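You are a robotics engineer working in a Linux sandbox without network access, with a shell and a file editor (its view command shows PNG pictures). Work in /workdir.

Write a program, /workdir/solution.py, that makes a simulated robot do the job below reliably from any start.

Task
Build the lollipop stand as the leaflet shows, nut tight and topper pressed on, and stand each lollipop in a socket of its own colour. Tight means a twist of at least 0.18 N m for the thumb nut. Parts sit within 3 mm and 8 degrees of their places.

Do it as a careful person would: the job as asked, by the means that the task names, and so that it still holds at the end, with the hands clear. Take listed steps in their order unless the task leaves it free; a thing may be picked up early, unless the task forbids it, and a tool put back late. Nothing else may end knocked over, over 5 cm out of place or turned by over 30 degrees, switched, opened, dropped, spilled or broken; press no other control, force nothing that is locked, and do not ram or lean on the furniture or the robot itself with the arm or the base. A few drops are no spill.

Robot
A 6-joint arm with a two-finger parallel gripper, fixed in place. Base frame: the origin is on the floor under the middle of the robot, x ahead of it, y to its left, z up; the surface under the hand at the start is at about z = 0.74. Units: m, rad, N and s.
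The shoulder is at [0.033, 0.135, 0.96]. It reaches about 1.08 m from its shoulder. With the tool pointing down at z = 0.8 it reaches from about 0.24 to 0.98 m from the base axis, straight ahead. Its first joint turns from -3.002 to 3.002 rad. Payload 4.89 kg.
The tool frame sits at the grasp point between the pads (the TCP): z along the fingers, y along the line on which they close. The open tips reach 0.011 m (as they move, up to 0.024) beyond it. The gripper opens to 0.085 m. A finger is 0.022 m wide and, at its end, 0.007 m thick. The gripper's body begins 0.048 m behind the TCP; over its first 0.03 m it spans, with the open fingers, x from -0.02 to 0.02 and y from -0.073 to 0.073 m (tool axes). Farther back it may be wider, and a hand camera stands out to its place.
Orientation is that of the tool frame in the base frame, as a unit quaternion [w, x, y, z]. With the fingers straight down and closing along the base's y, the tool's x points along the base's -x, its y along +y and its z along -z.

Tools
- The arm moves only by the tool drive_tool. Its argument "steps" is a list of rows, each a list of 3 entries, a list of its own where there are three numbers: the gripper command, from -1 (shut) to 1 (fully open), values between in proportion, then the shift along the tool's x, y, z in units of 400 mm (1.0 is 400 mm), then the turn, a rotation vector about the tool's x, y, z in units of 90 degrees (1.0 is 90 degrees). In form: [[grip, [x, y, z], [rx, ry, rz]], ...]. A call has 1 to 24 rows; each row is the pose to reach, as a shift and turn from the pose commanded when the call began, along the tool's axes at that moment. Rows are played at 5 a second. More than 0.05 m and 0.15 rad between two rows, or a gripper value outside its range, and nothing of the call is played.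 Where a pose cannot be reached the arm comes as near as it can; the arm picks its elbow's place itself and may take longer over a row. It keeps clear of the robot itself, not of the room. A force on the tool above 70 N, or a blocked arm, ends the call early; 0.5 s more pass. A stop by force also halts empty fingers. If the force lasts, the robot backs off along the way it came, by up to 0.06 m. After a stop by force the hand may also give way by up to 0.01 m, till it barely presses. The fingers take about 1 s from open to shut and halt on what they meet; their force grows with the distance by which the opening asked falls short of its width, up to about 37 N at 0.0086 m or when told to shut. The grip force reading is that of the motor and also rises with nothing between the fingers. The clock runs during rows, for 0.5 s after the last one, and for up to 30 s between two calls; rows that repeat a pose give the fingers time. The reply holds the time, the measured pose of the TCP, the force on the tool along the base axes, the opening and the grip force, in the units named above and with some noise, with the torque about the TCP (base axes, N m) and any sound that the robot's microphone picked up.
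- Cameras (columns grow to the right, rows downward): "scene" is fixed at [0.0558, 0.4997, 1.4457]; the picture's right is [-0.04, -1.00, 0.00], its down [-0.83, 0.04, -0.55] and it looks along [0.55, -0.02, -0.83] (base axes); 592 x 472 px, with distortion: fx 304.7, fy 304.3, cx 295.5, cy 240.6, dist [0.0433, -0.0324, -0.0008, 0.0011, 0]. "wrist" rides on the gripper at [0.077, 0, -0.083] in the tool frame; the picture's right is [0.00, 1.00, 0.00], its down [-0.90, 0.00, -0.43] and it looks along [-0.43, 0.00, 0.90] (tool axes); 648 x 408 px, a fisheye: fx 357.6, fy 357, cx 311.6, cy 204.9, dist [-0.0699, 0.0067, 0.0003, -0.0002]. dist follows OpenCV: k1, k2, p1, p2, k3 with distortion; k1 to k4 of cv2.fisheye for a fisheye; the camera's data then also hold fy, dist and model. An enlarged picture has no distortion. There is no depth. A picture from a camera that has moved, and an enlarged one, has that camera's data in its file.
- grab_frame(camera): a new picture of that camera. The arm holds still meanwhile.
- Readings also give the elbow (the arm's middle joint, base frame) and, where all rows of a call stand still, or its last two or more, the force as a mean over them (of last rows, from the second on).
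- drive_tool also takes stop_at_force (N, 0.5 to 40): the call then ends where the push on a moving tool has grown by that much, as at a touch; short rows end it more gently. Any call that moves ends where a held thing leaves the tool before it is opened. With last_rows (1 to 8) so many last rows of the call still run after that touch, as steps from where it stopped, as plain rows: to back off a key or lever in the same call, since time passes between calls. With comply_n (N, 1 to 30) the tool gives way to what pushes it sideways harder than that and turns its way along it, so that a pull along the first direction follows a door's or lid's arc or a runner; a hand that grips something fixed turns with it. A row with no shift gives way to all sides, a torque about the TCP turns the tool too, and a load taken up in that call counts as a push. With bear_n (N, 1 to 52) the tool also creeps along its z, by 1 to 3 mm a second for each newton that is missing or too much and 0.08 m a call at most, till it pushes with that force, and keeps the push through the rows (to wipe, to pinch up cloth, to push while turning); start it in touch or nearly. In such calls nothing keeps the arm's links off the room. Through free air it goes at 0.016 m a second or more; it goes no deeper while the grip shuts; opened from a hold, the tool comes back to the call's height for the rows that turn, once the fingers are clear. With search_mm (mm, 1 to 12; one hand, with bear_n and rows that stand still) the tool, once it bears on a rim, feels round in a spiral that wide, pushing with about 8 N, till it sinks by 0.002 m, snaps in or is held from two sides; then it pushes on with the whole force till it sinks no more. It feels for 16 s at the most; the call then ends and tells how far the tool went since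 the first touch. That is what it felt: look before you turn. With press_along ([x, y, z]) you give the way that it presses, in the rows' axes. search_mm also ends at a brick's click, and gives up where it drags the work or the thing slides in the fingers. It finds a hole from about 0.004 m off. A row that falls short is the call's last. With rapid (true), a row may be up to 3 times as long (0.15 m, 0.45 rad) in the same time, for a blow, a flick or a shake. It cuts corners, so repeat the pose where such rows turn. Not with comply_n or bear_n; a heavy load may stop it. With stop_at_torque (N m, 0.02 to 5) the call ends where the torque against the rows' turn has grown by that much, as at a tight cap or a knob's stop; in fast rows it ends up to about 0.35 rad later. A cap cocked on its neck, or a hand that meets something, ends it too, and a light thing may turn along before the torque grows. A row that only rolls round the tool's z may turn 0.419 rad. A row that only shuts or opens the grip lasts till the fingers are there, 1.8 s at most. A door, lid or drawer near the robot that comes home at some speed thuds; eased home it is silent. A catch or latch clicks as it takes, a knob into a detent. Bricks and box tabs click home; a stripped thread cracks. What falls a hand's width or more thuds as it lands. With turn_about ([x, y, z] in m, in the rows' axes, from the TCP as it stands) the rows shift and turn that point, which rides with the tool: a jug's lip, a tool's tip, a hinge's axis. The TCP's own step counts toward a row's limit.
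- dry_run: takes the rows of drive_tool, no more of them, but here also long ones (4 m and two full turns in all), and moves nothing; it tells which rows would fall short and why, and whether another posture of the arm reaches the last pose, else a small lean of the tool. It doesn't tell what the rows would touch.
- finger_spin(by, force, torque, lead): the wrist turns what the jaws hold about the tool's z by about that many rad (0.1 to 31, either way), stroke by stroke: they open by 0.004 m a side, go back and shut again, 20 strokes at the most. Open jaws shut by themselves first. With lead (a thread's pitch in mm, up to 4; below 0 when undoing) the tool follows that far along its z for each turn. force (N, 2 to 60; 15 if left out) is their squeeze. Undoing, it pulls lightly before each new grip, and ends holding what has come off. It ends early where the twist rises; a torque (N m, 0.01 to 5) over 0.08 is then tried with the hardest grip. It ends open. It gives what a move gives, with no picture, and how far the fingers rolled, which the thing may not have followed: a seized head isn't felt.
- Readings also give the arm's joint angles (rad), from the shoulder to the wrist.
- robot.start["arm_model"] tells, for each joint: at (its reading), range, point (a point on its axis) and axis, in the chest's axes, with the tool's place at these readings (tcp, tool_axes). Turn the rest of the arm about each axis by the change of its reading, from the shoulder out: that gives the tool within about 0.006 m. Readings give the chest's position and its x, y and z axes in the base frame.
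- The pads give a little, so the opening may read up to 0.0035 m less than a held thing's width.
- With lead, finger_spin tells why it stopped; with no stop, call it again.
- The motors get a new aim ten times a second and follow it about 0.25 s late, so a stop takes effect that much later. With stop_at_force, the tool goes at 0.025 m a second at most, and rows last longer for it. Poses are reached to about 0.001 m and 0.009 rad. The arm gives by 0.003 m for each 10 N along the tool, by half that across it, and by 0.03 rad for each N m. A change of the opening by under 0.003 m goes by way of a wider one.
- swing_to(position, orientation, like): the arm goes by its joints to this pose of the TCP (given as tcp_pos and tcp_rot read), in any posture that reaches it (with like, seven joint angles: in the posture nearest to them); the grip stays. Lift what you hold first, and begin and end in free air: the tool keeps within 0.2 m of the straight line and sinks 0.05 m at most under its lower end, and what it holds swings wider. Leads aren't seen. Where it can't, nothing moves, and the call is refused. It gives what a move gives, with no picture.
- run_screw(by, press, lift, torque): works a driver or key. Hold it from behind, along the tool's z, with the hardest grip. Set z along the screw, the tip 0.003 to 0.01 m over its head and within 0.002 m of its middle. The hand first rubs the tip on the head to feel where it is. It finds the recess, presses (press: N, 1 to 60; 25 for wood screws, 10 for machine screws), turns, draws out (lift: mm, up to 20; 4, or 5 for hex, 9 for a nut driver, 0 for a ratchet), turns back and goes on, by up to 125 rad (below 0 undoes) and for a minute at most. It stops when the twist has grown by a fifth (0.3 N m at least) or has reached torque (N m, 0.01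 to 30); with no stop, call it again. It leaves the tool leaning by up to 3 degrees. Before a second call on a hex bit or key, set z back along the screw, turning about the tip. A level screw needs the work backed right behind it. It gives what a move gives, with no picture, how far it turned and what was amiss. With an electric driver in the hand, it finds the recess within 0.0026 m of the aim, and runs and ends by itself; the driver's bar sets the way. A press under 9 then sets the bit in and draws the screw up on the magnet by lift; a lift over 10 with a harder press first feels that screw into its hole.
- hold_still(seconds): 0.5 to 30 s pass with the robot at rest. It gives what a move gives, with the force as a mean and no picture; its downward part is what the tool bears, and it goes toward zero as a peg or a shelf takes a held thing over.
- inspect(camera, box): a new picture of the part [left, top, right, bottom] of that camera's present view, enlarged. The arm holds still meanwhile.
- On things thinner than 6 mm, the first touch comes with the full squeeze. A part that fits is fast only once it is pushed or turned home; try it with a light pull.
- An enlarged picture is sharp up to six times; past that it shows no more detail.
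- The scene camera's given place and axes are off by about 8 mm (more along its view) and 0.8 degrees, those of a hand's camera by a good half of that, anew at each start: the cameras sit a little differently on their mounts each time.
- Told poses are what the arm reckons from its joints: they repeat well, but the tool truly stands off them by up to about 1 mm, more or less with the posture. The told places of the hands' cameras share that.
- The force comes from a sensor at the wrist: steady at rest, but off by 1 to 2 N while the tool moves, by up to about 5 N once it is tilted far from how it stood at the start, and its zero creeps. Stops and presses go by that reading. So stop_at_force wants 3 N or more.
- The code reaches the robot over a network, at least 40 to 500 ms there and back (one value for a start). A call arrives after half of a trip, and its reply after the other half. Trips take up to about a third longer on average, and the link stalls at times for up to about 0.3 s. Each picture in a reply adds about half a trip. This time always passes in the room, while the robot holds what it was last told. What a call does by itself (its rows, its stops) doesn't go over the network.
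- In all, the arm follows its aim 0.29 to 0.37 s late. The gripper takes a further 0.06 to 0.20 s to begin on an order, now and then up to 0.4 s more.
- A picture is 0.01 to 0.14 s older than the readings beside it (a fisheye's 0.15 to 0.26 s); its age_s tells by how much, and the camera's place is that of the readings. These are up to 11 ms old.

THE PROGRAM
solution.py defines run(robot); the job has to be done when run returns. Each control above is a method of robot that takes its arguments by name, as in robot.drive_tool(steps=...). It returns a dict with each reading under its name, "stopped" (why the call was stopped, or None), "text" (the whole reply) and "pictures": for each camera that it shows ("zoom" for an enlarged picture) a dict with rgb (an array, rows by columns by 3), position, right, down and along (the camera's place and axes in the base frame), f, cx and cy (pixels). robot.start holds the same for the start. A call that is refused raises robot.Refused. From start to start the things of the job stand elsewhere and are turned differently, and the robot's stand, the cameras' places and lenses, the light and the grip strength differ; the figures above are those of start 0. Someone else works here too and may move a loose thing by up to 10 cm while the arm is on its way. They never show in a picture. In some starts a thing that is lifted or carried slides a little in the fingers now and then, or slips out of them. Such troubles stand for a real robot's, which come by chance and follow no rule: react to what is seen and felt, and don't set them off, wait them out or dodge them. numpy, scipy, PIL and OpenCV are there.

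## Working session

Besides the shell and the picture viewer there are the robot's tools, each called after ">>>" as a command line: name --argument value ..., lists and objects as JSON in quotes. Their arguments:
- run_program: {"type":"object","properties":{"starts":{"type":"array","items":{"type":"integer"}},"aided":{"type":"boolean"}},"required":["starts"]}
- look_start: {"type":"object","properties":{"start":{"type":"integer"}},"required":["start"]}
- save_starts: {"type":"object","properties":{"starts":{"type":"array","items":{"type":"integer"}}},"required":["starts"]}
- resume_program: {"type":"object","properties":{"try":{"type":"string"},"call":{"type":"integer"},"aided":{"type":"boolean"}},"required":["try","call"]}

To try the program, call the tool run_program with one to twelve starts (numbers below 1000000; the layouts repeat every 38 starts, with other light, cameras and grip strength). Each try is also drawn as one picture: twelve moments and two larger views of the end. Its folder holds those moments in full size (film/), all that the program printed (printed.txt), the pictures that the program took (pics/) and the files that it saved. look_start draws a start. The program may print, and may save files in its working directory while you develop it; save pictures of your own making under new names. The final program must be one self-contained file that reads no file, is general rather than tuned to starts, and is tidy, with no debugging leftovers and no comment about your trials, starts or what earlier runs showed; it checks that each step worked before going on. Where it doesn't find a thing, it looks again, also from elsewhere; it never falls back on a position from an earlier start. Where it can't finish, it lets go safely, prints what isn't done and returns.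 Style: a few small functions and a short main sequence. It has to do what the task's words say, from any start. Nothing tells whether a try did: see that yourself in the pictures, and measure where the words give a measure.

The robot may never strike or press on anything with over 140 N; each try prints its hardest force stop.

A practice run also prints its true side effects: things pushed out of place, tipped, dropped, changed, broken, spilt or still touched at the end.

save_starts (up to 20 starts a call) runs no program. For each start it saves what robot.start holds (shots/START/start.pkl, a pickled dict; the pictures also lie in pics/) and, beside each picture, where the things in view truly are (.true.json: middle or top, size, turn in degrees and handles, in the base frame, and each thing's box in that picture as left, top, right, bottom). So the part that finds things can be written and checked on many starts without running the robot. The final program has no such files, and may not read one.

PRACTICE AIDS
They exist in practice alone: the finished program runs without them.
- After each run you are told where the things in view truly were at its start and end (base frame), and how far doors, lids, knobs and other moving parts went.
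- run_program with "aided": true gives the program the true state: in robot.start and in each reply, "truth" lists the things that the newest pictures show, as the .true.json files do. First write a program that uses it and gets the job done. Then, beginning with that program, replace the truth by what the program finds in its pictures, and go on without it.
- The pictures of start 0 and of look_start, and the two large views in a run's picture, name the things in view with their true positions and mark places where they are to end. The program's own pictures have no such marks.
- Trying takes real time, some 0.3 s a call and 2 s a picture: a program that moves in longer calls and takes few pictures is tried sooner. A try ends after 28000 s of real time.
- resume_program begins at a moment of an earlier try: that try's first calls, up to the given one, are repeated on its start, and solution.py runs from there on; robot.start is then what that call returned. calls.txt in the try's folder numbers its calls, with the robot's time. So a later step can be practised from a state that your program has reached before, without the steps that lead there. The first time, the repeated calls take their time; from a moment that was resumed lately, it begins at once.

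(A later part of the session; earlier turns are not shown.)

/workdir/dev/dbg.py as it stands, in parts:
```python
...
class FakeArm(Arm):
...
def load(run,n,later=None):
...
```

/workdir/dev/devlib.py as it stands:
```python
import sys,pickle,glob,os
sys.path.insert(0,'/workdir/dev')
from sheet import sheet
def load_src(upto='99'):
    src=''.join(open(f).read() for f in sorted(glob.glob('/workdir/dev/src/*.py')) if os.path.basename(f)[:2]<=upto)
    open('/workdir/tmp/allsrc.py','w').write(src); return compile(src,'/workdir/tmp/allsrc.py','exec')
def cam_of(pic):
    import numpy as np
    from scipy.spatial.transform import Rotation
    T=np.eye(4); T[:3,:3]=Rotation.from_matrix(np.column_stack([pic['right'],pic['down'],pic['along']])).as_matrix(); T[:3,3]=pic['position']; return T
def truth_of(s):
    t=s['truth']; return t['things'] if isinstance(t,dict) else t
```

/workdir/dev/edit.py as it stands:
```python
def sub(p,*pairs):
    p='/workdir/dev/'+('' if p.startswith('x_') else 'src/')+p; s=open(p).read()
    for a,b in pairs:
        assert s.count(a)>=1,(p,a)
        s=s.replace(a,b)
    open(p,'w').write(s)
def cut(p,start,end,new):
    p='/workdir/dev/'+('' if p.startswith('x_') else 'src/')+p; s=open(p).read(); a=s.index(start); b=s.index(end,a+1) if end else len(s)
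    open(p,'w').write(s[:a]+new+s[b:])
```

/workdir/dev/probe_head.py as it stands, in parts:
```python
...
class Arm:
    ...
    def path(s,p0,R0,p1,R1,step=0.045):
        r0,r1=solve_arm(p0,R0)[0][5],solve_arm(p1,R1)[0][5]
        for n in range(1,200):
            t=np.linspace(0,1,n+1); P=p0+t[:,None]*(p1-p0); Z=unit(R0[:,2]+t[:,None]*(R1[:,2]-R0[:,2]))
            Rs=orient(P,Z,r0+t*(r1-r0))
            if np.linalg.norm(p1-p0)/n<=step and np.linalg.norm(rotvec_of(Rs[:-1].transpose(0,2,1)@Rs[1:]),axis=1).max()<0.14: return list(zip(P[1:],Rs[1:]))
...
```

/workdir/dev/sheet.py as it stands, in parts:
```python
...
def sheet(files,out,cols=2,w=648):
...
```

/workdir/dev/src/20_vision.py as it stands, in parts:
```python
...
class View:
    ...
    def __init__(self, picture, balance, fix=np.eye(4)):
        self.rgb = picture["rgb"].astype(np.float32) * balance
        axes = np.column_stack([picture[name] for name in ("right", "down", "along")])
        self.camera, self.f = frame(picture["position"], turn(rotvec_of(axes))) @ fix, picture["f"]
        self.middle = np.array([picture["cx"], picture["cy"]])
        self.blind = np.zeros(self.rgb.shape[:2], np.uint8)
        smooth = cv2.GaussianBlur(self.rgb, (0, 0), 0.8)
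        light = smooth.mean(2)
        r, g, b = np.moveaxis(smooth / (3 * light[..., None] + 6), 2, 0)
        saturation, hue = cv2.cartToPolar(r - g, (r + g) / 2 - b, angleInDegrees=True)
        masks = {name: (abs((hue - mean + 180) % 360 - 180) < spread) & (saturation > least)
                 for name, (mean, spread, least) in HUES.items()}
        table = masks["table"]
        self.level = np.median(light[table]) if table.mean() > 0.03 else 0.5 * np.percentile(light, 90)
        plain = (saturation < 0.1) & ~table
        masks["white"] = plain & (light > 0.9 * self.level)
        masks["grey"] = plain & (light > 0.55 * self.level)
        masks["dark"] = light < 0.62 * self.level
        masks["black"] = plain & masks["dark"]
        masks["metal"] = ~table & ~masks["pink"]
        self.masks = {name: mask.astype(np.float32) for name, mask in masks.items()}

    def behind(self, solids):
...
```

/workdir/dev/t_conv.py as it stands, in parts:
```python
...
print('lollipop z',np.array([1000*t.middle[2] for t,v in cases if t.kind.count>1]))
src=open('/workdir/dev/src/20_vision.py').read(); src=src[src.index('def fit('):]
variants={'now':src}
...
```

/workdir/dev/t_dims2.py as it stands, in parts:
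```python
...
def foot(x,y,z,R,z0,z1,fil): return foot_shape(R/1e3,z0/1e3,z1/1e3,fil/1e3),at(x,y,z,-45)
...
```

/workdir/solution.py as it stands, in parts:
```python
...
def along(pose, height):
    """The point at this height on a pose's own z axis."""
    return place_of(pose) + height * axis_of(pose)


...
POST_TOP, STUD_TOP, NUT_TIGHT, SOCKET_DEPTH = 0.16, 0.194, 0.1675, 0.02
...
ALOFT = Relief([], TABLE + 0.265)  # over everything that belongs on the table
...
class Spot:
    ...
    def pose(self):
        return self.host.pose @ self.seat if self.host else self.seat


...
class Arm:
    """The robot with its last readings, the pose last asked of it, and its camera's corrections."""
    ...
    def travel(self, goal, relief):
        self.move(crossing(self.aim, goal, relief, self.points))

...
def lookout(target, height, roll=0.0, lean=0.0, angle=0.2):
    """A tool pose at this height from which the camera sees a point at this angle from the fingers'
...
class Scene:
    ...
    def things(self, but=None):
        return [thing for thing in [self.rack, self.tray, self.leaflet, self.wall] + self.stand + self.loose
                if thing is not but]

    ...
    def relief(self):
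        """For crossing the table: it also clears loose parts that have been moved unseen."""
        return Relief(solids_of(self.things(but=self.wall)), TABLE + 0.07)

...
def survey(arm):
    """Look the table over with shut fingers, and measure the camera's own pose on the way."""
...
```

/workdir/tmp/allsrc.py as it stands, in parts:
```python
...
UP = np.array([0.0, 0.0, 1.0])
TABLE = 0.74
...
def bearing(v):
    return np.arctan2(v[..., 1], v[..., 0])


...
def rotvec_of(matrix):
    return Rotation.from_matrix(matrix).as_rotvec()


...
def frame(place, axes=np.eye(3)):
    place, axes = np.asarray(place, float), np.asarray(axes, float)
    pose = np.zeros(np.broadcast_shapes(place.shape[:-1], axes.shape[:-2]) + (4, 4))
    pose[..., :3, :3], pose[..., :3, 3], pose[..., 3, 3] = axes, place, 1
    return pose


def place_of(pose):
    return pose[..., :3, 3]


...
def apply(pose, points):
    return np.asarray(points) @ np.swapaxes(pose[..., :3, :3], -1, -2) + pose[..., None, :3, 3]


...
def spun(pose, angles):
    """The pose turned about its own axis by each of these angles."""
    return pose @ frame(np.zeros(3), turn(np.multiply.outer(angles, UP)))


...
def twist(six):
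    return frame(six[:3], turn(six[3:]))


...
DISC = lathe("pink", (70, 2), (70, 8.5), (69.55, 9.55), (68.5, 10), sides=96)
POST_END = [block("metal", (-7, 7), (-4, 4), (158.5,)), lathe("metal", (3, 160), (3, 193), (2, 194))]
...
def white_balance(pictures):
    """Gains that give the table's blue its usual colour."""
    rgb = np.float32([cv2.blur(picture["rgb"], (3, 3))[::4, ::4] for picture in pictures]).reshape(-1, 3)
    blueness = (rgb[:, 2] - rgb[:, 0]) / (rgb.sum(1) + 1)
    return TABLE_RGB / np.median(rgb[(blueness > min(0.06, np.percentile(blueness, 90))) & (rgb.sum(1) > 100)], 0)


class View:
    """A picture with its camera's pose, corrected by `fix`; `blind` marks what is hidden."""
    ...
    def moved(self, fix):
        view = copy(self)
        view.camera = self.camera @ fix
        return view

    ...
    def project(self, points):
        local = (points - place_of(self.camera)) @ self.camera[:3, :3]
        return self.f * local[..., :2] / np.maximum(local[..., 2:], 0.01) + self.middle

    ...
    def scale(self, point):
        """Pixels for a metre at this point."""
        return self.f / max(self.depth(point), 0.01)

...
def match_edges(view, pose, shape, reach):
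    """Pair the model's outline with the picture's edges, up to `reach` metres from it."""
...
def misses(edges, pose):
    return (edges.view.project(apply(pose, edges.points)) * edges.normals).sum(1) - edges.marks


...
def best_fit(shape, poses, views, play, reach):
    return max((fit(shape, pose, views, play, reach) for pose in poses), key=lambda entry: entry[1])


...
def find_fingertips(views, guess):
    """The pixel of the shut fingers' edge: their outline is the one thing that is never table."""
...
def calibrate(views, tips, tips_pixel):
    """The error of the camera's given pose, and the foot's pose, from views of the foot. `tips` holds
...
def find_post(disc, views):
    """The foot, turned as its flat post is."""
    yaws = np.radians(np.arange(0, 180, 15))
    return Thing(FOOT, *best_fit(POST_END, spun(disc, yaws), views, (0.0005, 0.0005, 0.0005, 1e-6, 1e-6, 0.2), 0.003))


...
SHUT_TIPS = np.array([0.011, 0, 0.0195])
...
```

```bash
cd /workdir/dev; cat > t_cal3.py <<'E'
from dbg import *
import json
def true_foot(start):
    d=json.load(open(glob.glob(f'/workdir/shots/{start}/pics/*scene*.true.json')[0])); t=d['things'] if isinstance(d,dict) else d
    f=[x for x in t if x['name']=='stand foot'][0]; return np.array(f['centre'][:2]),f['yaw']
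def shots(run):
    out=[]
    for n in range(1,13):
        d=pickle.load(open(f'/workdir/runs/{run}/shots/{n:03d}.pkl','rb')); d['pic']['rgb']=cv2.imdecode(d['pic']['rgb'],1); out.append((d['pic'],d['tool'],d['width']))
    return out
RUNS=[os.path.basename(r) for r in sorted(glob.glob('/workdir/runs/02[35]_*')+glob.glob('/workdir/runs/015_*')+glob.glob('/workdir/runs/02[6-9]_*'))]
def prep(run):
    c=f'/workdir/tmp/cal_{run}.pkl'
    sh=shots(run); bal=white_balance([s[0] for s in sh]); views=[View(s[0],bal) for s in sh]; tips=[apply(s[1],SHUT_TIPS)[0] for s in sh]
    return views[:5],tips,find_fingertips(views,views[0].project(tips[0]))
def joint(views,tips,tp,fix,foot,fplay,bplay,zplay=0.001):
    play=np.array([0.005]*3+[0.01]*3+[0.02,0.02,zplay,1e-9,1e-9,0.2,fplay,bplay,bplay])
    base=frame(place_of(foot)*[1,1,0]+TABLE*UP,foot[:3,:3]); state=np.zeros(15); state[:3]=place_of(fix); state[3:6]=rotvec_of(fix[:3,:3]); state[8]=foot[2,3]-TABLE; state/=play
    def un(state):
        s=state*play; vs=[v.moved(twist(s[:6])) for v in views]
        for v in vs: v.f=v.f*(1+s[12])
        return vs,base@twist(s[6:12]),s[13:]
    for it,reach in enumerate((0.003,0.002,0.001,0.001)):
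        vs,f,b=un(state); ms=[[match_edges(v,f,sh,reach) for sh in ([DISC],POST_END)] for v in vs]
        def errors(state):
            vs,f,b=un(state)
            r=[(misses(e._replace(view=v),f)+bb)[e.clear] for v,m in zip(vs,ms) for e,bb in zip(m,b)]
            seen=np.mean([v.project(p) for v,p in zip(vs,tips)],0)
            return np.concatenate([*r,np.tile(seen-tp,30),state])
        state=least_squares(errors,state,loss='soft_l1',f_scale=0.5).x
    vs,f,b=un(state); res=[np.concatenate([(misses(m[k]._replace(view=v),f)+b[k])[m[k].clear] for v,m in zip(vs,ms)]) for k in (0,1)]
    return state*play,f,[np.median(abs(r)) for r in res]
if __name__=='__main__':
  for run in RUNS:
    views,tips,tp=prep(run); fix,disc=calibrate(views,tips,tp); vs=[v.moved(fix) for v in views]; foot=find_post(disc,vs).pose
    xy,yaw=true_foot(int(run.split('start')[1])); dy=lambda p:(np.degrees(bearing(p[:3,0]))-yaw+90)%180-90
    line_=f'{run:12s} old z {foot[2,3]*1e3:.1f} dy {dy(foot):5.1f}'
    for fp,bp in ((1e-9,1e-9),(1e-9,1),(0.01,1)):
        s,f,res=joint(views,tips,tp,fix,foot,fp,bp)
        line_+=f' | z {f[2,3]*1e3:.1f} fz {s[2]*1e3:4.1f} dy {dy(f):4.1f} r {res[0]:.2f} {res[1]:.2f}'+(f' b {s[13]:.2f} {s[14]:.2f}' if bp>.1 else '')+(f' f {s[12]*100:.2f}' if fp>1e-4 else '')
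    print(line_)
E
python t_cal3.py
```

```text
015_start0   old z 739.6 dy  -0.1 | z 739.9 fz  1.7 dy -0.2 r 0.14 0.79 | z 740.5 fz  1.8 dy -1.8 r 0.13 0.81 b -0.26 -0.57 | z 740.4 fz  0.8 dy -1.3 r 0.13 0.81 b -0.39 -0.62 f 0.51
015_start1   old z 737.8 dy  -2.8 | z 739.7 fz -8.4 dy -2.5 r 0.20 0.62 | z 740.4 fz -8.3 dy -0.1 r 0.16 0.60 b -0.62 -0.61 | z 740.5 fz -8.9 dy -0.6 r 0.15 0.65 b -0.68 -0.66 f 0.24
015_start2   old z 739.1 dy  -3.6 | z 740.5 fz -6.3 dy -2.8 r 0.26 0.71 | z 741.3 fz -6.2 dy -0.5 r 0.19 0.67 b -0.58 -0.55 | z 741.1 fz -6.7 dy -0.4 r 0.20 0.66 b -0.63 -0.55 f 0.28
015_start35  old z 740.2 dy   0.9 | z 740.8 fz  9.2 dy  1.5 r 0.18 1.03 | z 741.4 fz  9.4 dy  0.9 r 0.17 0.77 b -0.41 -0.80 | z 741.4 fz  8.7 dy  1.5 r 0.18 0.78 b -0.49 -0.79 f 0.35
015_start5   old z 739.2 dy  -0.1 | z 739.1 fz  8.3 dy -0.4 r 0.20 0.77 | z 740.0 fz  8.4 dy  0.8 r 0.18 0.64 b -0.28 -0.52 | z 739.9 fz  7.6 dy  0.6 r 0.16 0.68 b -0.36 -0.51 f 0.41
023_start1   old z 738.2 dy   2.9 | z 740.3 fz -8.9 dy  3.2 r 0.20 0.57 | z 740.9 fz -8.7 dy  1.4 r 0.16 0.53 b -0.61 -0.51 | z 740.8 fz -9.6 dy  1.0 r 0.15 0.55 b -0.66 -0.47 f 0.35
023_start2   old z 739.0 dy  -3.5 | z 741.0 fz -5.9 dy -3.1 r 0.26 0.71 | z 741.6 fz -5.8 dy  0.9 r 0.20 0.66 b -0.72 -0.57 | z 741.5 fz -6.4 dy  0.8 r 0.19 0.71 b -0.78 -0.59 f 0.30
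023_start29  old z 739.6 dy   2.5 | z 741.0 fz -0.5 dy  1.7 r 0.20 0.81 | z 741.9 fz -0.4 dy  0.3 r 0.15 0.54 b -0.45 -0.65 | z 741.6 fz -1.4 dy  0.7 r 0.13 0.54 b -0.57 -0.59 f 0.60
023_start35  old z 740.3 dy   0.5 | z 740.8 fz  9.0 dy -0.9 r 0.18 1.06 | z 741.3 fz  9.2 dy -0.3 r 0.16 0.69 b -0.34 -0.88 | z 741.1 fz  8.6 dy -0.2 r 0.17 0.61 b -0.42 -0.83 f 0.37
023_start6   old z 740.7 dy  -4.2 | z 740.9 fz -2.8 dy -3.1 r 0.17 0.71 | z 741.3 fz -2.7 dy  0.1 r 0.15 0.71 b -0.30 -0.76 | z 741.3 fz -2.6 dy  0.1 r 0.15 0.71 b -0.29 -0.76 f -0.07
025_start10  old z 741.4 dy   6.5 | z 740.6 fz -3.7 dy  4.0 r 0.20 0.96 | z 741.2 fz -3.4 dy  5.1 r 0.15 0.89 b -0.22 -0.59 | z 741.2 fz -3.5 dy  5.0 r 0.15 0.99 b -0.25 -0.74 f 0.08
025_start29  old z 739.6 dy  -1.3 | z 741.2 fz -0.4 dy -2.3 r 0.20 0.70 | z 742.0 fz -0.4 dy  0.1 r 0.14 0.53 b -0.47 -0.64 | z 741.6 fz -1.4 dy  0.2 r 0.13 0.51 b -0.56 -0.60 f 0.54
025_start35  old z 739.8 dy   1.5 | z 740.6 fz  9.3 dy  1.2 r 0.17 1.14 | z 741.2 fz  9.4 dy  1.0 r 0.15 0.68 b -0.38 -0.95 | z 741.0 fz  8.8 dy  1.3 r 0.16 0.67 b -0.46 -0.92 f 0.37
025_start7   old z 738.8 dy  -1.8 | z 740.2 fz  3.9 dy -2.2 r 0.20 0.88 | z 741.1 fz  4.2 dy -0.6 r 0.21 0.55 b -0.58 -0.69 | z 741.0 fz  4.2 dy -0.6 r 0.22 0.55 b -0.57 -0.69 f 0.00
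025_start8   old z 741.3 dy   4.6 | z 740.0 fz  1.7 dy  4.2 r 0.27 0.79 | z 740.6 fz  1.8 dy  4.1 r 0.23 0.86 b -0.28 -0.33 | z 740.6 fz  1.9 dy  3.9 r 0.22 0.83 b -0.29 -0.37 f 0.01
```

```bash
cd /workdir/dev; cat build.sh; cat > x_probe.py <<'E'

import pickle as _p, os as _os
def run(robot):
    arm = Arm(robot)
    shots = []
    old = arm.snap
    def snap(*a):
        s = old(*a); shots.append(s); return s
    arm.snap = snap
    scene = survey(arm)
    for h, roll in ((1.03, 0.0), (1.0, 1.0)):
        arm.travel(lookout(along(scene.foot.pose, POST_TOP), h, roll, angle=0), ALOFT if h > 1.02 else scene.relief())
        arm.snap([250, 0, 374, 100])
    _os.makedirs("shots", exist_ok=True)
    pack = lambda things: [(t.kind.name, t.pose.copy()) for t in things]
    for n, shot in enumerate(shots):
        pic = dict(shot[0], rgb=cv2.imencode(".png", shot[0]["rgb"])[1])
        _p.dump(dict(pic=pic, tool=shot[1], width=shot[2], fix=arm.fix, balance=arm.balance, truth=None, held=[], calls=0,
                      scene=dict(fixtures=pack(scene.things()[:4]), stand=pack(scene.stand), loose=pack(scene.loose), bare=scene.bare, failed=[], scores=[t.score for t in scene.loose])),
                 open(f"shots/{n + 1:03d}.pkl", "wb"))
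    print(len(shots), len(scene.loose))
E
./build.sh dev/x_probe.py 2>/dev/null || (cd /workdir && dev/build.sh dev/x_probe.py); tail -3 /workdir/solution.py
```

```text
#!/bin/bash
# usage: build.sh [extra files appended]  -> /workdir/solution.py
cd /workdir; cat dev/src/*.py "$@" > solution.py; python3 -m py_compile solution.py && wc -l solution.py
1728 solution.py
                      scene=dict(fixtures=pack(scene.things()[:4]), stand=pack(scene.stand), loose=pack(scene.loose), bare=scene.bare, failed=[], scores=[t.score for t in scene.loose])),
                 open(f"shots/{n + 1:03d}.pkl", "wb"))
    print(len(shots), len(scene.loose))
```

>>> run_program --starts '[10,8,11,12,13,14,16,17,18,21]'

```text
start 10: the program ran to its end; ended at 62 s after 29 calls; force stops 0; side effects: none; picture: runs/026_start10/film.png
truly, at the start (base frame, m): stand foot middle [0.415, 0.474, 0.837], turned -140.0 degrees; large tier middle [0.284, 0.652, 0.755], turned -42.0 degrees; small tier middle [0.458, 0.78, 0.755], turned -36.0 degrees; short sleeve middle [0.107, 0.457, 0.751], turned -97.0 degrees; long sleeve middle [0.234, 0.93, 0.77], turned 176.0 degrees; collar middle [0.525, 0.923, 0.744], turned -179.0 degrees; lollipop middle [0.564, 0.316, 0.752], turned -40.0 degrees; lollipop middle [0.832, 0.188, 0.748], turned 133.0 degrees; lollipop middle [0.538, 0.353, 0.752], turned -89.0 degrees; lollipop middle [0.637, 0.222, 0.754], turned 69.0 degrees; lollipop middle [0.426, 0.243, 0.748], turned 113.0 degrees; lollipop middle [0.553, 0.116, 0.748], turned -87.0 degrees; lollipop middle [0.658, 0.391, 0.755], turned -93.0 degrees; lollipop middle [0.553, 0.602, 0.748], turned -132.0 degrees; lollipop middle [0.611, 0.474, 0.748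], turned 141.0 degrees; lollipop middle [0.829, 0.338, 0.748], turned 96.0 degrees
truly, at the end (base frame, m): stand foot middle [0.415, 0.474, 0.837], turned -140.0 degrees; large tier middle [0.284, 0.652, 0.755], turned -42.0 degrees; small tier middle [0.458, 0.78, 0.755], turned -36.0 degrees; short sleeve middle [0.107, 0.457, 0.751], turned -97.0 degrees; long sleeve middle [0.234, 0.93, 0.77], turned 176.0 degrees; collar middle [0.525, 0.923, 0.744], turned -179.0 degrees; lollipop middle [0.564, 0.316, 0.752], turned -40.0 degrees; lollipop middle [0.832, 0.188, 0.748], turned 133.0 degrees; lollipop middle [0.538, 0.353, 0.752], turned -89.0 degrees; lollipop middle [0.637, 0.222, 0.754], turned 69.0 degrees; lollipop middle [0.426, 0.243, 0.748], turned 113.0 degrees; lollipop middle [0.553, 0.116, 0.748], turned -87.0 degrees; lollipop middle [0.658, 0.391, 0.755], turned -93.0 degrees; lollipop middle [0.553, 0.602, 0.748], turned -132.0 degrees; lollipop middle [0.611, 0.474, 0.748], turned 141.0 degrees; lollipop middle [0.829, 0.338, 0.748], turned 96.0 degrees
14 17

start 8: the program ran to its end; ended at 50 s after 28 calls; force stops 0; side effects: none; picture: runs/026_start8/film.png
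truly, at the start (base frame, m): stand foot middle [0.665, -0.159, 0.837], turned 174.0 degrees; large tier middle [0.526, 0.062, 0.755], turned 149.0 degrees; small tier middle [0.836, 0.022, 0.755], turned 137.0 degrees; short sleeve middle [0.742, 0.136, 0.751], turned -97.0 degrees; long sleeve middle [0.424, 0.224, 0.77], turned 118.0 degrees; collar middle [0.79, 0.322, 0.744], turned 47.0 degrees; lollipop middle [0.792, -0.339, 0.748], turned -93.0 degrees; lollipop middle [0.579, -0.36, 0.756], turned 36.0 degrees; lollipop middle [0.668, -0.514, 0.753], turned 122.0 degrees; lollipop middle [0.76, -0.568, 0.748], turned 141.0 degrees; lollipop middle [0.691, -0.276, 0.748], turned 99.0 degrees; lollipop middle [0.441, -0.386, 0.748], turned 145.0 degrees; lollipop middle [0.47, -0.257, 0.748], turned 111.0 degrees; lollipop middle [0.686, -0.619, 0.748], turned 168.0 degrees; lollipop middle [0.754, -0.39, 0.75], turned 110.0 degrees; lollipop middle [0.522, -0.187, 0.748], turned -149.0 degrees
truly, at the end (base frame, m): stand foot middle [0.665, -0.159, 0.837], turned 174.0 degrees; large tier middle [0.526, 0.062, 0.755], turned 149.0 degrees; small tier middle [0.836, 0.022, 0.755], turned 137.0 degrees; short sleeve middle [0.742, 0.136, 0.751], turned -97.0 degrees; long sleeve middle [0.424, 0.224, 0.77], turned 118.0 degrees; collar middle [0.79, 0.322, 0.744], turned 47.0 degrees; lollipop middle [0.792, -0.339, 0.748], turned -93.0 degrees; lollipop middle [0.579, -0.36, 0.756], turned 36.0 degrees; lollipop middle [0.668, -0.514, 0.753], turned 122.0 degrees; lollipop middle [0.76, -0.568, 0.748], turned 141.0 degrees; lollipop middle [0.691, -0.276, 0.748], turned 99.0 degrees; lollipop middle [0.441, -0.386, 0.748], turned 145.0 degrees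; lollipop middle [0.47, -0.257, 0.748], turned 111.0 degrees; lollipop middle [0.686, -0.619, 0.748], turned 168.0 degrees; lollipop middle [0.754, -0.39, 0.75], turned 110.0 degrees; lollipop middle [0.522, -0.187, 0.748], turned -149.0 degrees
14 17

start 11: the simulator could not run this start; take another

start 12: the program did not end by itself; ended at 44 s after 25 calls; force stops 0; side effects: none; picture: runs/026_start12/film.png
truly, at the start (base frame, m): stand foot middle [0.532, 0.493, 0.837], turned -42.0 degrees; large tier middle [0.252, 0.531, 0.755], turned 133.0 degrees; small tier middle [0.612, 0.807, 0.755], turned 82.0 degrees; short sleeve middle [0.059, 0.776, 0.751], turned 146.0 degrees; long sleeve middle [0.198, 0.686, 0.77], turned 168.0 degrees; collar middle [0.409, 0.704, 0.744], turned 0.0 degrees; lollipop middle [0.712, 0.481, 0.748], turned 106.0 degrees; lollipop middle [0.724, 0.121, 0.748], turned 114.0 degrees; lollipop middle [0.777, 0.405, 0.748], turned -154.0 degrees; lollipop middle [0.545, 0.215, 0.748], turned 139.0 degrees; lollipop middle [0.703, 0.327, 0.756], turned 85.0 degrees; lollipop middle [0.843, 0.276, 0.753], turned -153.0 degrees; lollipop middle [0.637, 0.271, 0.752], turned 67.0 degrees; lollipop middle [0.478, 0.313, 0.748], turned -29.0 degrees; lollipop middle [0.647, 0.571, 0.748], turned 97.0 degrees; lollipop middle [0.407, 0.392, 0.748], turned -7.0 degrees
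truly, at the end (base frame, m): stand foot middle [0.532, 0.493, 0.837], turned -42.0 degrees; large tier middle [0.252, 0.531, 0.755], turned 133.0 degrees; small tier middle [0.612, 0.807, 0.755], turned 82.0 degrees; short sleeve middle [0.059, 0.776, 0.751], turned 146.0 degrees; long sleeve middle [0.198, 0.686, 0.77], turned 168.0 degrees; collar middle [0.409, 0.704, 0.744], turned 0.0 degrees; lollipop middle [0.712, 0.481, 0.748], turned 106.0 degrees; lollipop middle [0.724, 0.121, 0.748], turned 114.0 degrees; lollipop middle [0.777, 0.405, 0.748], turned -154.0 degrees; lollipop middle [0.545, 0.215, 0.748], turned 139.0 degrees; lollipop middle [0.703, 0.327, 0.756], turned 85.0 degrees; lollipop middle [0.843, 0.276, 0.753], turned -153.0 degrees; lollipop middle [0.637, 0.271, 0.752], turned 67.0 degrees; lollipop middle [0.478, 0.313, 0.748], turned -29.0 degrees; lollipop middle [0.647, 0.571, 0.748], turned 97.0 degrees; lollipop middle [0.407, 0.392, 0.748], turned -7.0 degrees

start 13: the program ran to its end; ended at 120 s after 29 calls; force stops 0; side effects: none; picture: runs/026_start13/film.png
truly, at the start (base frame, m): stand foot middle [0.376, 0.383, 0.837], turned -95.0 degrees; large tier middle [0.105, 0.591, 0.755], turned 175.0 degrees; small tier middle [0.457, 0.726, 0.755], turned -144.0 degrees; short sleeve middle [0.356, 0.55, 0.751], turned 126.0 degrees; long sleeve middle [-0.003, 0.786, 0.77], turned -145.0 degrees; collar middle [0.273, 0.734, 0.744], turned 54.0 degrees; lollipop middle [0.57, 0.49, 0.748], turned -48.0 degrees; lollipop middle [0.462, 0.525, 0.748], turned 70.0 degrees; lollipop middle [0.655, 0.195, 0.752], turned -29.0 degrees; lollipop middle [0.678, 0.4, 0.75], turned 167.0 degrees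; lollipop middle [0.307, 0.515, 0.748], turned -155.0 degrees; lollipop middle [0.703, 0.282, 0.754], turned -83.0 degrees; lollipop middle [0.741, 0.15, 0.748], turned -54.0 degrees; lollipop middle [0.575, 0.294, 0.756], turned -99.0 degrees; lollipop middle [0.575, 0.667, 0.748], turned 8.0 degrees; lollipop middle [0.503, 0.079, 0.748], turned -173.0 degrees
truly, at the end (base frame, m): stand foot middle [0.376, 0.383, 0.837], turned -95.0 degrees; large tier middle [0.105, 0.591, 0.755], turned 175.0 degrees; small tier middle [0.457, 0.726, 0.755], turned -144.0 degrees; short sleeve middle [0.356, 0.55, 0.751], turned 126.0 degrees; long sleeve middle [-0.003, 0.786, 0.77], turned -145.0 degrees; collar middle [0.273, 0.734, 0.744], turned 54.0 degrees; lollipop middle [0.57, 0.49, 0.748], turned -48.0 degrees; lollipop middle [0.462, 0.525, 0.748], turned 70.0 degrees; lollipop middle [0.655, 0.195, 0.752], turned -29.0 degrees; lollipop middle [0.678, 0.4, 0.75], turned 167.0 degrees; lollipop middle [0.307, 0.515, 0.748], turned -155.0 degrees; lollipop middle [0.703, 0.282, 0.754], turned -83.0 degrees; lollipop middle [0.741, 0.15, 0.748], turned -54.0 degrees; lollipop middle [0.575, 0.294, 0.756], turned -99.0 degrees; lollipop middle [0.575, 0.667, 0.748], turned 8.0 degrees; lollipop middle [0.503, 0.079, 0.748], turned -173.0 degrees
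14 16

start 14: the program ran to its end; ended at 57 s after 29 calls; force stops 0; side effects: none; picture: runs/026_start14/film.png
truly, at the start (base frame, m): stand foot middle [0.495, 0.559, 0.837], turned -67.0 degrees; large tier middle [0.332, 0.407, 0.755], turned -139.0 degrees; small tier middle [0.428, 0.766, 0.755], turned -63.0 degrees; short sleeve middle [0.271, 0.587, 0.751], turned 164.0 degrees; long sleeve middle [0.334, 0.614, 0.77], turned 122.0 degrees; collar middle [0.211, 0.474, 0.744], turned 109.0 degrees; lollipop middle [0.515, 0.396, 0.748], turned -10.0 degrees; lollipop middle [0.526, 0.182, 0.748], turned 136.0 degrees; lollipop middle [0.445, 0.262, 0.748], turned -172.0 degrees; lollipop middle [0.638, 0.347, 0.756], turned -32.0 degrees; lollipop middle [0.657, 0.401, 0.752], turned 109.0 degrees; lollipop middle [0.75, 0.139, 0.748], turned 49.0 degrees; lollipop middle [0.597, 0.221, 0.752], turned 75.0 degrees; lollipop middle [0.717, 0.415, 0.75], turned -163.0 degrees; lollipop middle [0.886, 0.237, 0.748], turned -46.0 degrees; lollipop middle [0.598, 0.434, 0.748], turned 149.0 degrees
truly, at the end (base frame, m): stand foot middle [0.495, 0.559, 0.837], turned -67.0 degrees; large tier middle [0.332, 0.407, 0.755], turned -139.0 degrees; small tier middle [0.428, 0.766, 0.755], turned -63.0 degrees; short sleeve middle [0.271, 0.587, 0.751], turned 164.0 degrees; long sleeve middle [0.334, 0.614, 0.77], turned 122.0 degrees; collar middle [0.211, 0.474, 0.744], turned 109.0 degrees; lollipop middle [0.515, 0.396, 0.748], turned -10.0 degrees; lollipop middle [0.526, 0.182, 0.748], turned 136.0 degrees; lollipop middle [0.445, 0.262, 0.748], turned -172.0 degrees; lollipop middle [0.638, 0.347, 0.756],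 turned -32.0 degrees; lollipop middle [0.657, 0.401, 0.752], turned 109.0 degrees; lollipop middle [0.75, 0.139, 0.748], turned 49.0 degrees; lollipop middle [0.597, 0.221, 0.752], turned 75.0 degrees; lollipop middle [0.717, 0.415, 0.75], turned -163.0 degrees; lollipop middle [0.598, 0.434, 0.748], turned 149.0 degrees; thumb nut middle [0.317, 0.932, 0.747], turned 155.0 degrees
14 17

start 16: the program did not end by itself; ended at 42 s after 25 calls; force stops 0; side effects: none; picture: runs/026_start16/film.png
truly, at the start (base frame, m): stand foot middle [0.324, 0.356, 0.837], turned -150.0 degrees; large tier middle [0.26, 0.612, 0.755], turned -55.0 degrees; small tier middle [0.42, 0.772, 0.755], turned 122.0 degrees; short sleeve middle [0.187, 0.475, 0.751], turned 123.0 degrees; long sleeve middle [0.135, 0.815, 0.77], turned -125.0 degrees; collar middle [0.527, 0.562, 0.744], turned -106.0 degrees; lollipop middle [0.809, 0.153, 0.748], turned 117.0 degrees; lollipop middle [0.623, 0.386, 0.752], turned -171.0 degrees; lollipop middle [0.73, 0.057, 0.748], turned -52.0 degrees; lollipop middle [0.601, 0.095, 0.748], turned -103.0 degrees; lollipop middle [0.683, 0.187, 0.754], turned -138.0 degrees; lollipop middle [0.503, 0.407, 0.748], turned 27.0 degrees; lollipop middle [0.412, 0.544, 0.748], turned -24.0 degrees; lollipop middle [0.569, 0.48, 0.748], turned -138.0 degrees; lollipop middle [0.602, 0.52, 0.748], turned 39.0 degrees; lollipop middle [0.717, 0.229, 0.755], turned -123.0 degrees
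truly, at the end (base frame, m): stand foot middle [0.324, 0.356, 0.837], turned -150.0 degrees; large tier middle [0.26, 0.612, 0.755], turned -55.0 degrees; small tier middle [0.42, 0.772, 0.755], turned 122.0 degrees; short sleeve middle [0.187, 0.475, 0.751], turned 123.0 degrees; long sleeve middle [0.135, 0.815, 0.77], turned -125.0 degrees; collar middle [0.527, 0.562, 0.744], turned -106.0 degrees; lollipop middle [0.809, 0.153, 0.748], turned 117.0 degrees; lollipop middle [0.623, 0.386, 0.752], turned -171.0 degrees; lollipop middle [0.73, 0.057, 0.748], turned -52.0 degrees; lollipop middle [0.601, 0.095, 0.748], turned -103.0 degrees; lollipop middle [0.683, 0.187, 0.754], turned -138.0 degrees; lollipop middle [0.503, 0.407, 0.748], turned 27.0 degrees; lollipop middle [0.412, 0.544, 0.748], turned -24.0 degrees; lollipop middle [0.569, 0.48, 0.748], turned -138.0 degrees; lollipop middle [0.602, 0.52, 0.748], turned 39.0 degrees; lollipop middle [0.717, 0.229, 0.755], turned -123.0 degrees

start 17: the program ran to its end; ended at 116 s after 29 calls; force stops 0; side effects: none; picture: runs/026_start17/film.png
truly, at the start (base frame, m): stand foot middle [0.501, 0.359, 0.837], turned -46.0 degrees; large tier middle [0.332, 0.497, 0.755], turned -167.0 degrees; small tier middle [0.533, 0.771, 0.755], turned -3.0 degrees; short sleeve middle [0.028, 0.51, 0.751], turned -78.0 degrees; long sleeve middle [0.423, 0.708, 0.77], turned -84.0 degrees; collar middle [0.562, 0.54, 0.744], turned 153.0 degrees; lollipop middle [0.597, -0.066, 0.748], turned 104.0 degrees; lollipop middle [0.777, 0.291, 0.748], turned -105.0 degrees; lollipop middle [0.575, 0.068, 0.748], turned 59.0 degrees; lollipop middle [0.836, 0.258, 0.748], turned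 68.0 degrees; lollipop middle [0.626, 0.431, 0.748], turned -85.0 degrees; lollipop middle [0.793, 0.195, 0.752], turned 131.0 degrees; lollipop middle [0.521, 0.165, 0.748], turned -75.0 degrees; lollipop middle [0.667, 0.303, 0.752], turned -169.0 degrees; lollipop middle [0.35, 0.201, 0.748], turned -168.0 degrees; lollipop middle [0.733, 0.081, 0.752], turned 10.0 degrees
truly, at the end (base frame, m): stand foot middle [0.501, 0.359, 0.837], turned -46.0 degrees; large tier middle [0.332, 0.497, 0.755], turned -167.0 degrees; small tier middle [0.533, 0.771, 0.755], turned -3.0 degrees; short sleeve middle [0.028, 0.51, 0.751], turned -78.0 degrees; long sleeve middle [0.423, 0.708, 0.77], turned -84.0 degrees; collar middle [0.562, 0.54, 0.744], turned 153.0 degrees; lollipop middle [0.597, -0.066, 0.748], turned 104.0 degrees; lollipop middle [0.777, 0.291, 0.748], turned -105.0 degrees; lollipop middle [0.575, 0.068, 0.748], turned 59.0 degrees; lollipop middle [0.836, 0.258, 0.748], turned 68.0 degrees; lollipop middle [0.626, 0.431, 0.748], turned -85.0 degrees; lollipop middle [0.793, 0.195, 0.752], turned 131.0 degrees; lollipop middle [0.521, 0.165, 0.748], turned -75.0 degrees; lollipop middle [0.667, 0.303, 0.752], turned -169.0 degrees; lollipop middle [0.35, 0.201, 0.748], turned -168.0 degrees; thumb nut middle [0.394, 0.904, 0.747], turned -104.0 degrees
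14 17

start 18: the program did not end by itself; ended at 42 s after 25 calls; force stops 0; side effects: none; picture: runs/026_start18/film.png
truly, at the start (base frame, m): stand foot middle [0.382, 0.345, 0.837], turned 49.0 degrees; large tier middle [0.196, 0.568, 0.755], turned -59.0 degrees; small tier middle [0.476, 0.481, 0.755], turned 27.0 degrees; short sleeve middle [0.066, 0.731, 0.751], turned 2.0 degrees; long sleeve middle [0.232, 0.312, 0.77], turned 93.0 degrees; collar middle [0.416, 0.59, 0.744], turned 137.0 degrees; lollipop middle [0.58, 0.377, 0.752], turned 169.0 degrees; lollipop middle [0.266, 0.431, 0.748], turned 86.0 degrees; lollipop middle [0.546, 0.379, 0.748], turned -18.0 degrees; lollipop middle [0.469, 0.167, 0.748], turned -37.0 degrees; lollipop middle [0.737, 0.26, 0.756], turned -141.0 degrees; lollipop middle [0.635, 0.17, 0.754], turned 129.0 degrees; lollipop middle [0.54, 0.105, 0.748], turned 159.0 degrees; lollipop middle [0.625, 0.241, 0.756], turned 51.0 degrees; lollipop middle [0.703, 0.406, 0.748], turned -167.0 degrees; lollipop middle [0.655, 0.387, 0.753], turned -7.0 degrees
truly, at the end (base frame, m): stand foot middle [0.382, 0.345, 0.837], turned 49.0 degrees; large tier middle [0.196, 0.568, 0.755], turned -59.0 degrees; small tier middle [0.476, 0.481, 0.755], turned 27.0 degrees; short sleeve middle [0.066, 0.731, 0.751], turned 2.0 degrees; long sleeve middle [0.232, 0.312, 0.77], turned 93.0 degrees; collar middle [0.416, 0.59, 0.744], turned 137.0 degrees; lollipop middle [0.58, 0.377, 0.752], turned 169.0 degrees; lollipop middle [0.266, 0.431, 0.748], turned 86.0 degrees; lollipop middle [0.546, 0.379, 0.748], turned -18.0 degrees; lollipop middle [0.469, 0.167, 0.748], turned -37.0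 degrees; lollipop middle [0.737, 0.26, 0.756], turned -141.0 degrees; lollipop middle [0.635, 0.17, 0.754], turned 129.0 degrees; lollipop middle [0.54, 0.105, 0.748], turned 159.0 degrees; lollipop middle [0.625, 0.241, 0.756], turned 51.0 degrees; lollipop middle [0.703, 0.406, 0.748], turned -167.0 degrees; lollipop middle [0.655, 0.387, 0.753], turned -7.0 degrees

start 21: the program ran to its end; ended at 52 s after 29 calls; force stops 0; side effects: none; picture: runs/026_start21/film.png
truly, at the start (base frame, m): stand foot middle [0.484, 0.532, 0.837], turned -150.0 degrees; large tier middle [0.191, 0.613, 0.755], turned 34.0 degrees; small tier middle [0.432, 0.854, 0.755], turned -93.0 degrees; short sleeve middle [0.338, 0.928, 0.751], turned -54.0 degrees; long sleeve middle [0.22, 0.952, 0.77], turned -106.0 degrees; collar middle [0.026, 0.571, 0.744], turned 172.0 degrees; lollipop middle [0.282, 0.229, 0.748], turned 137.0 degrees; lollipop middle [0.612, 0.394, 0.753], turned -93.0 degrees; lollipop middle [0.562, 0.062, 0.748], turned 149.0 degrees; lollipop middle [0.454, 0.215, 0.748], turned -12.0 degrees; lollipop middle [0.258, 0.36, 0.748], turned 32.0 degrees; lollipop middle [0.33, 0.408, 0.748], turned 23.0 degrees; lollipop middle [0.418, 0.354, 0.748], turned -165.0 degrees; lollipop middle [0.287, 0.461, 0.748], turned -110.0 degrees; lollipop middle [0.344, 0.494, 0.748], turned 81.0 degrees; lollipop middle [0.627, 0.278, 0.756], turned -19.0 degrees
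truly, at the end (base frame, m): stand foot middle [0.484, 0.532, 0.837], turned -150.0 degrees; large tier middle [0.191, 0.613, 0.755], turned 34.0 degrees; small tier middle [0.432, 0.854, 0.755], turned -93.0 degrees; short sleeve middle [0.338, 0.928, 0.751], turned -54.0 degrees; long sleeve middle [0.22, 0.952, 0.77], turned -106.0 degrees; collar middle [0.026, 0.571, 0.744], turned 172.0 degrees; lollipop middle [0.282, 0.229, 0.748], turned 137.0 degrees; lollipop middle [0.612, 0.394, 0.753], turned -93.0 degrees; lollipop middle [0.562, 0.062, 0.748], turned 149.0 degrees; lollipop middle [0.454, 0.215, 0.748], turned -12.0 degrees; lollipop middle [0.258, 0.36, 0.748], turned 32.0 degrees; lollipop middle [0.33, 0.408, 0.748], turned 23.0 degrees; lollipop middle [0.418, 0.354, 0.748], turned -165.0 degrees; lollipop middle [0.287, 0.461, 0.748], turned -110.0 degrees; lollipop middle [0.344, 0.494, 0.748], turned 81.0 degrees; lollipop middle [0.627, 0.278, 0.756], turned -19.0 degrees
14 17
```

```bash
cd /workdir/runs; for s in 12 16 18; do echo == $s; ls 026_start$s; cat 026_start$s/printed.txt | tail -8; tail -2 026_start$s/calls.txt | cut -c1-200; done; free -m; cat /sys/fs/cgroup/memory.max /sys/fs/cgroup/memory.peak /sys/fs/cgroup/memory.events 2>/dev/null; nproc; dmesg 2>/dev/null | tail -5; df -h /workdir /tmp
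```

```text
== 12
calls.txt
film
film.png
pics
printed.txt
solution.py
24 43.8 s drive_tool
25 43.9 s inspect
== 16
calls.txt
film
film.png
pics
printed.txt
solution.py
24 41.8 s drive_tool
25 41.9 s inspect
== 18
calls.txt
film
film.png
pics
printed.txt
solution.py
24 42.3 s drive_tool
25 42.4 s inspect
               total        used        free      shared  buff/cache   available
Mem:            3984         294        3763          13         100        3690
Swap:              0           0           0
2
Filesystem      Size  Used Avail Use% Mounted on
/dev/vda        252G  7.4G   74G  10% /
/dev/vda        252G  7.4G   74G  10% /
```

```bash
cd /workdir/dev; cat > t_mem.py <<'E'
from t_cal3 import *
import resource,time
class Rb:
    pass
def offline_survey(run):
    sh=shots(run); it=iter(sh)
    arm=FakeArm(dict(tool=np.eye(4),width=0,fix=np.eye(4),balance=None,held=[]))
    arm.travel=lambda *a:None; arm.snap=lambda *a:next(it)
    globals()['x']=0
    import dbg; dbg.roughly_find_foot=lambda arm:np.array([.5,.4,.75])
    return arm,survey(arm)
if __name__=='__main__':
    t=time.time(); arm,sc=offline_survey(sys.argv[1]); print(len(sc.loose),time.time()-t,'s; peak MB',resource.getrusage(0).ru_maxrss/1024)
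E
python t_mem.py 026_start10
python - <<'E'
from edit import *
sub('20_vision.py',("        self.masks = {name: mask.astype(np.float32) for name, mask in masks.items()}\n","        self.masks = masks\n"))
E
python t_mem.py 026_start10; grep -n "masks" src/*.py
```

```text
17 18.63540768623352 s; peak MB 762.3671875
17 18.62792944908142 s; peak MB 391.86328125
src/20_vision.py:29:        masks = {name: (abs((hue - mean + 180) % 360 - 180) < spread) & (saturation > least)
src/20_vision.py:31:        table = masks["table"]
src/20_vision.py:34:        masks["white"] = plain & (light > 0.9 * self.level)
src/20_vision.py:35:        masks["grey"] = plain & (light > 0.55 * self.level)
src/20_vision.py:36:        masks["dark"] = light < 0.62 * self.level
src/20_vision.py:37:        masks["black"] = plain & masks["dark"]
src/20_vision.py:38:        masks["metal"] = ~table & ~masks["pink"]
src/20_vision.py:39:        self.masks = masks
src/20_vision.py:141:        share = cv2.blur(np.maximum(sample(view.masks[colour], lines), too_dark), (5, 1))
src/30_detect.py:22:    return sample(view.masks[colour] * (1 - view.blind), view.project(points))
src/30_detect.py:41:        if piece.colour in view.masks:
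src/30_detect.py:167:    solid = np.uint8(np.mean([view.masks["table"] for view in views], 0) < 0.1)
```

```bash
cd /workdir/dev; cat > t_post3.py <<'E'
from t_cal3 import *
ims=[]
for run in ['026_start10','026_start8','026_start13','026_start14']:
  for n in (13,14):
    arm,sc,v=load(run,n); c=v.project(along(sc.foot.pose,0.16)); print(run,n,c,v.scale(along(sc.foot.pose,.16)))
    im=np.clip(v.rgb*(110/v.level),0,255).astype('u1')[:,:,::-1]; k=2
    M=np.float32([[k,0,200-k*c[0]],[0,k,200-k*c[1]]]); im=cv2.warpAffine(im,M,(400,400),flags=cv2.INTER_CUBIC)
    e=match_edges(v,sc.foot.pose,POST_END,0.001); p=v.project(apply(sc.foot.pose,e.points))
    for q in p: cv2.circle(im,tuple(((q-c)*k+200).round().astype(int)),1,(0,255,0),-1)
    ims.append(im)
sheet(ims,'../tmp/a.png',4,400)
E
python t_post3.py
```

```text
026_start10 13 [334.6 349.4] 8124.464533019502
026_start10 14 [347.3 356.4] 9406.998630463482
026_start8 13 [293.6 312.5] 8262.513457940557
026_start8 14 [290.7 313.2] 9635.621587871601
026_start13 13 [303.9 351.3] 7935.732106028269
026_start13 14 [298.8 360.1] 9127.52272990619
026_start14 13 [290.9 354.8] 8164.034904304458
026_start14 14 [290.5 352. ] 9475.034745645671
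```

View /workdir/tmp/a.png

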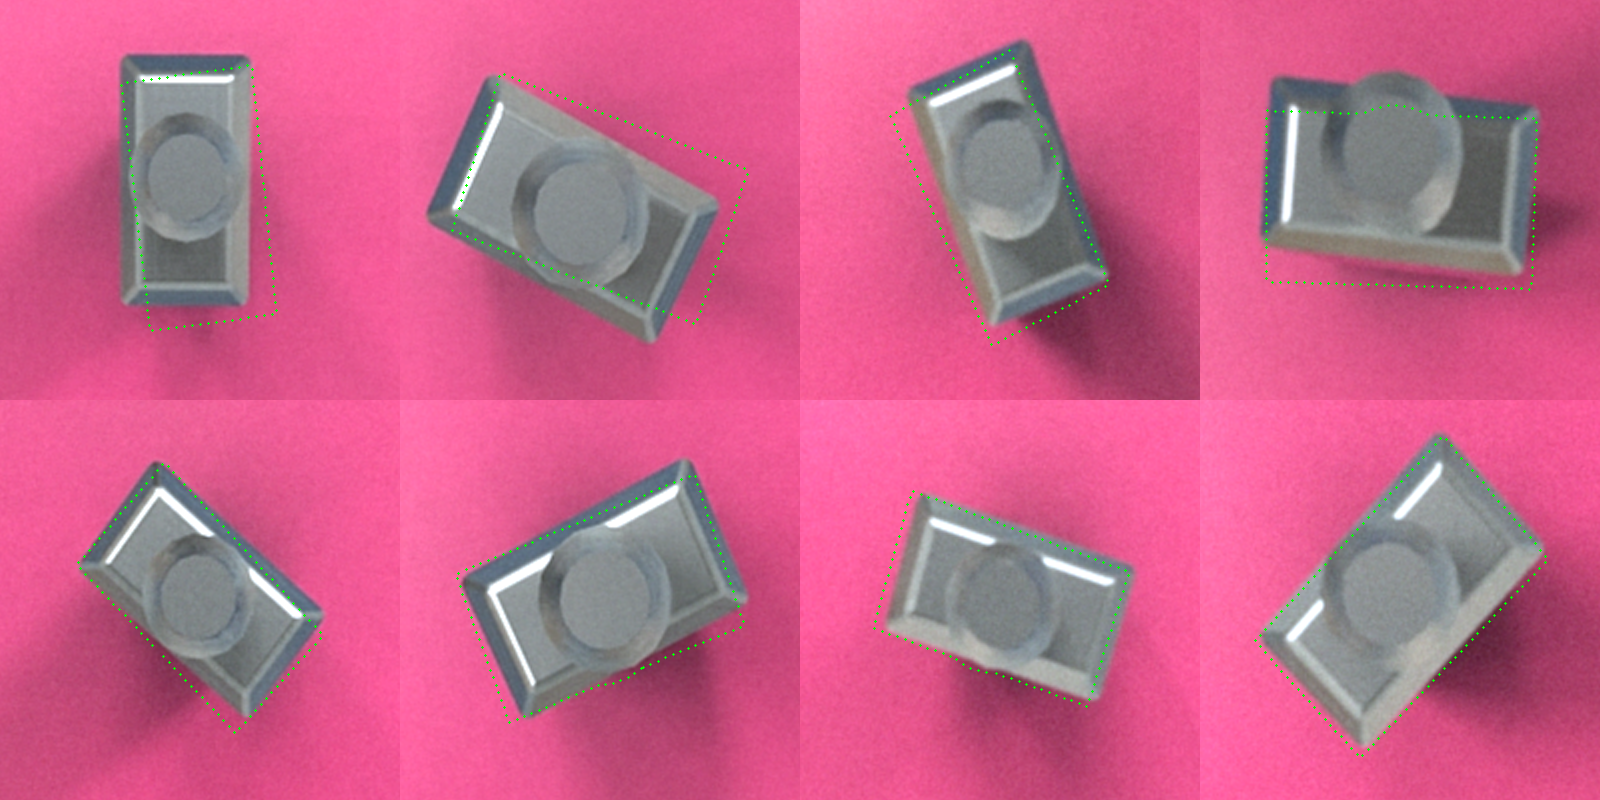

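```bash
cd /workdir/dev; cat > t_post4.py <<'E'
from t_cal3 import *
for run in ['026_start10','026_start8','026_start13','026_start14','026_start17','026_start21']:
  views,tips,tp=prep(run); fix,disc=calibrate(views,tips,tp)
  xy,yaw=true_foot(int(run.split('start')[1])); dy=lambda p:(np.degrees(bearing(p[:3,0]))-yaw+90)%180-90
  out=f'{run} disc {(place_of(disc)-[*xy,.74])*1e3}'
  for n in (13,14):
    arm,sc,v=load(run,n)
    if n==13: out+=f' old {(place_of(sc.foot.pose)-[*xy,.74])*1e3} {dy(sc.foot.pose):.1f}'
    p,s=best_fit(POST_END,spun(disc,np.radians(np.arange(0,180,20))),[v],(0.002,0.002,0.0003,1e-6,1e-6,0.3),0.004)
    out+=f' | {(place_of(p)-[*xy,.74])*1e3} dy {dy(p):.1f} s {s:.2f}'
  print(out)
E
python t_post4.py
```

```text
026_start10 disc [0.4 0.8 0.7] old [0.4 0.7 0.7] 7.6 | [ 0.2 -0.6  0.7] dy 0.4 s 1.00 | [ 0.3 -0.8  0.7] dy 0.3 s 0.99
026_start8 disc [ 0.5 -0.4  1.2] old [ 0.4 -0.4  1.1] 4.4 | [-0.2  0.4  1.1] dy -0.1 s 0.99 | [0.3 0.7 1.1] dy -0.0 s 0.98
026_start13 disc [-0.8 -0.4 -0.5] old [-0.6 -0.2 -0.5] -4.7 | [-1.1 -0.4 -0.5] dy 0.4 s 0.99 | [-0.9  0.2 -0.4] dy 0.4 s 1.00
026_start14 disc [ 0.1 -0.7 -0. ] old [-0.1 -0.6 -0.1] -1.0 | [-0.6 -0.3 -0.1] dy 0.3 s 1.00 | [-0.5 -0.5 -0.1] dy 0.3 s 0.98
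026_start17 disc [-0.2 -0.7 -0.8] old [-0.2 -0.5 -0.8] 0.5 | [-0.  -0.7 -0.7] dy 0.1 s 0.97 | [ 0.  -0.6 -0.7] dy 0.1 s 0.94
026_start21 disc [-0.8  0.2 -1. ] old [-0.9  0.1 -1. ] -1.9 | [-0.2  0.3 -0.9] dy -0.1 s 0.97 | [-0.1  0.2 -0.9] dy -0.0 s 0.96
```

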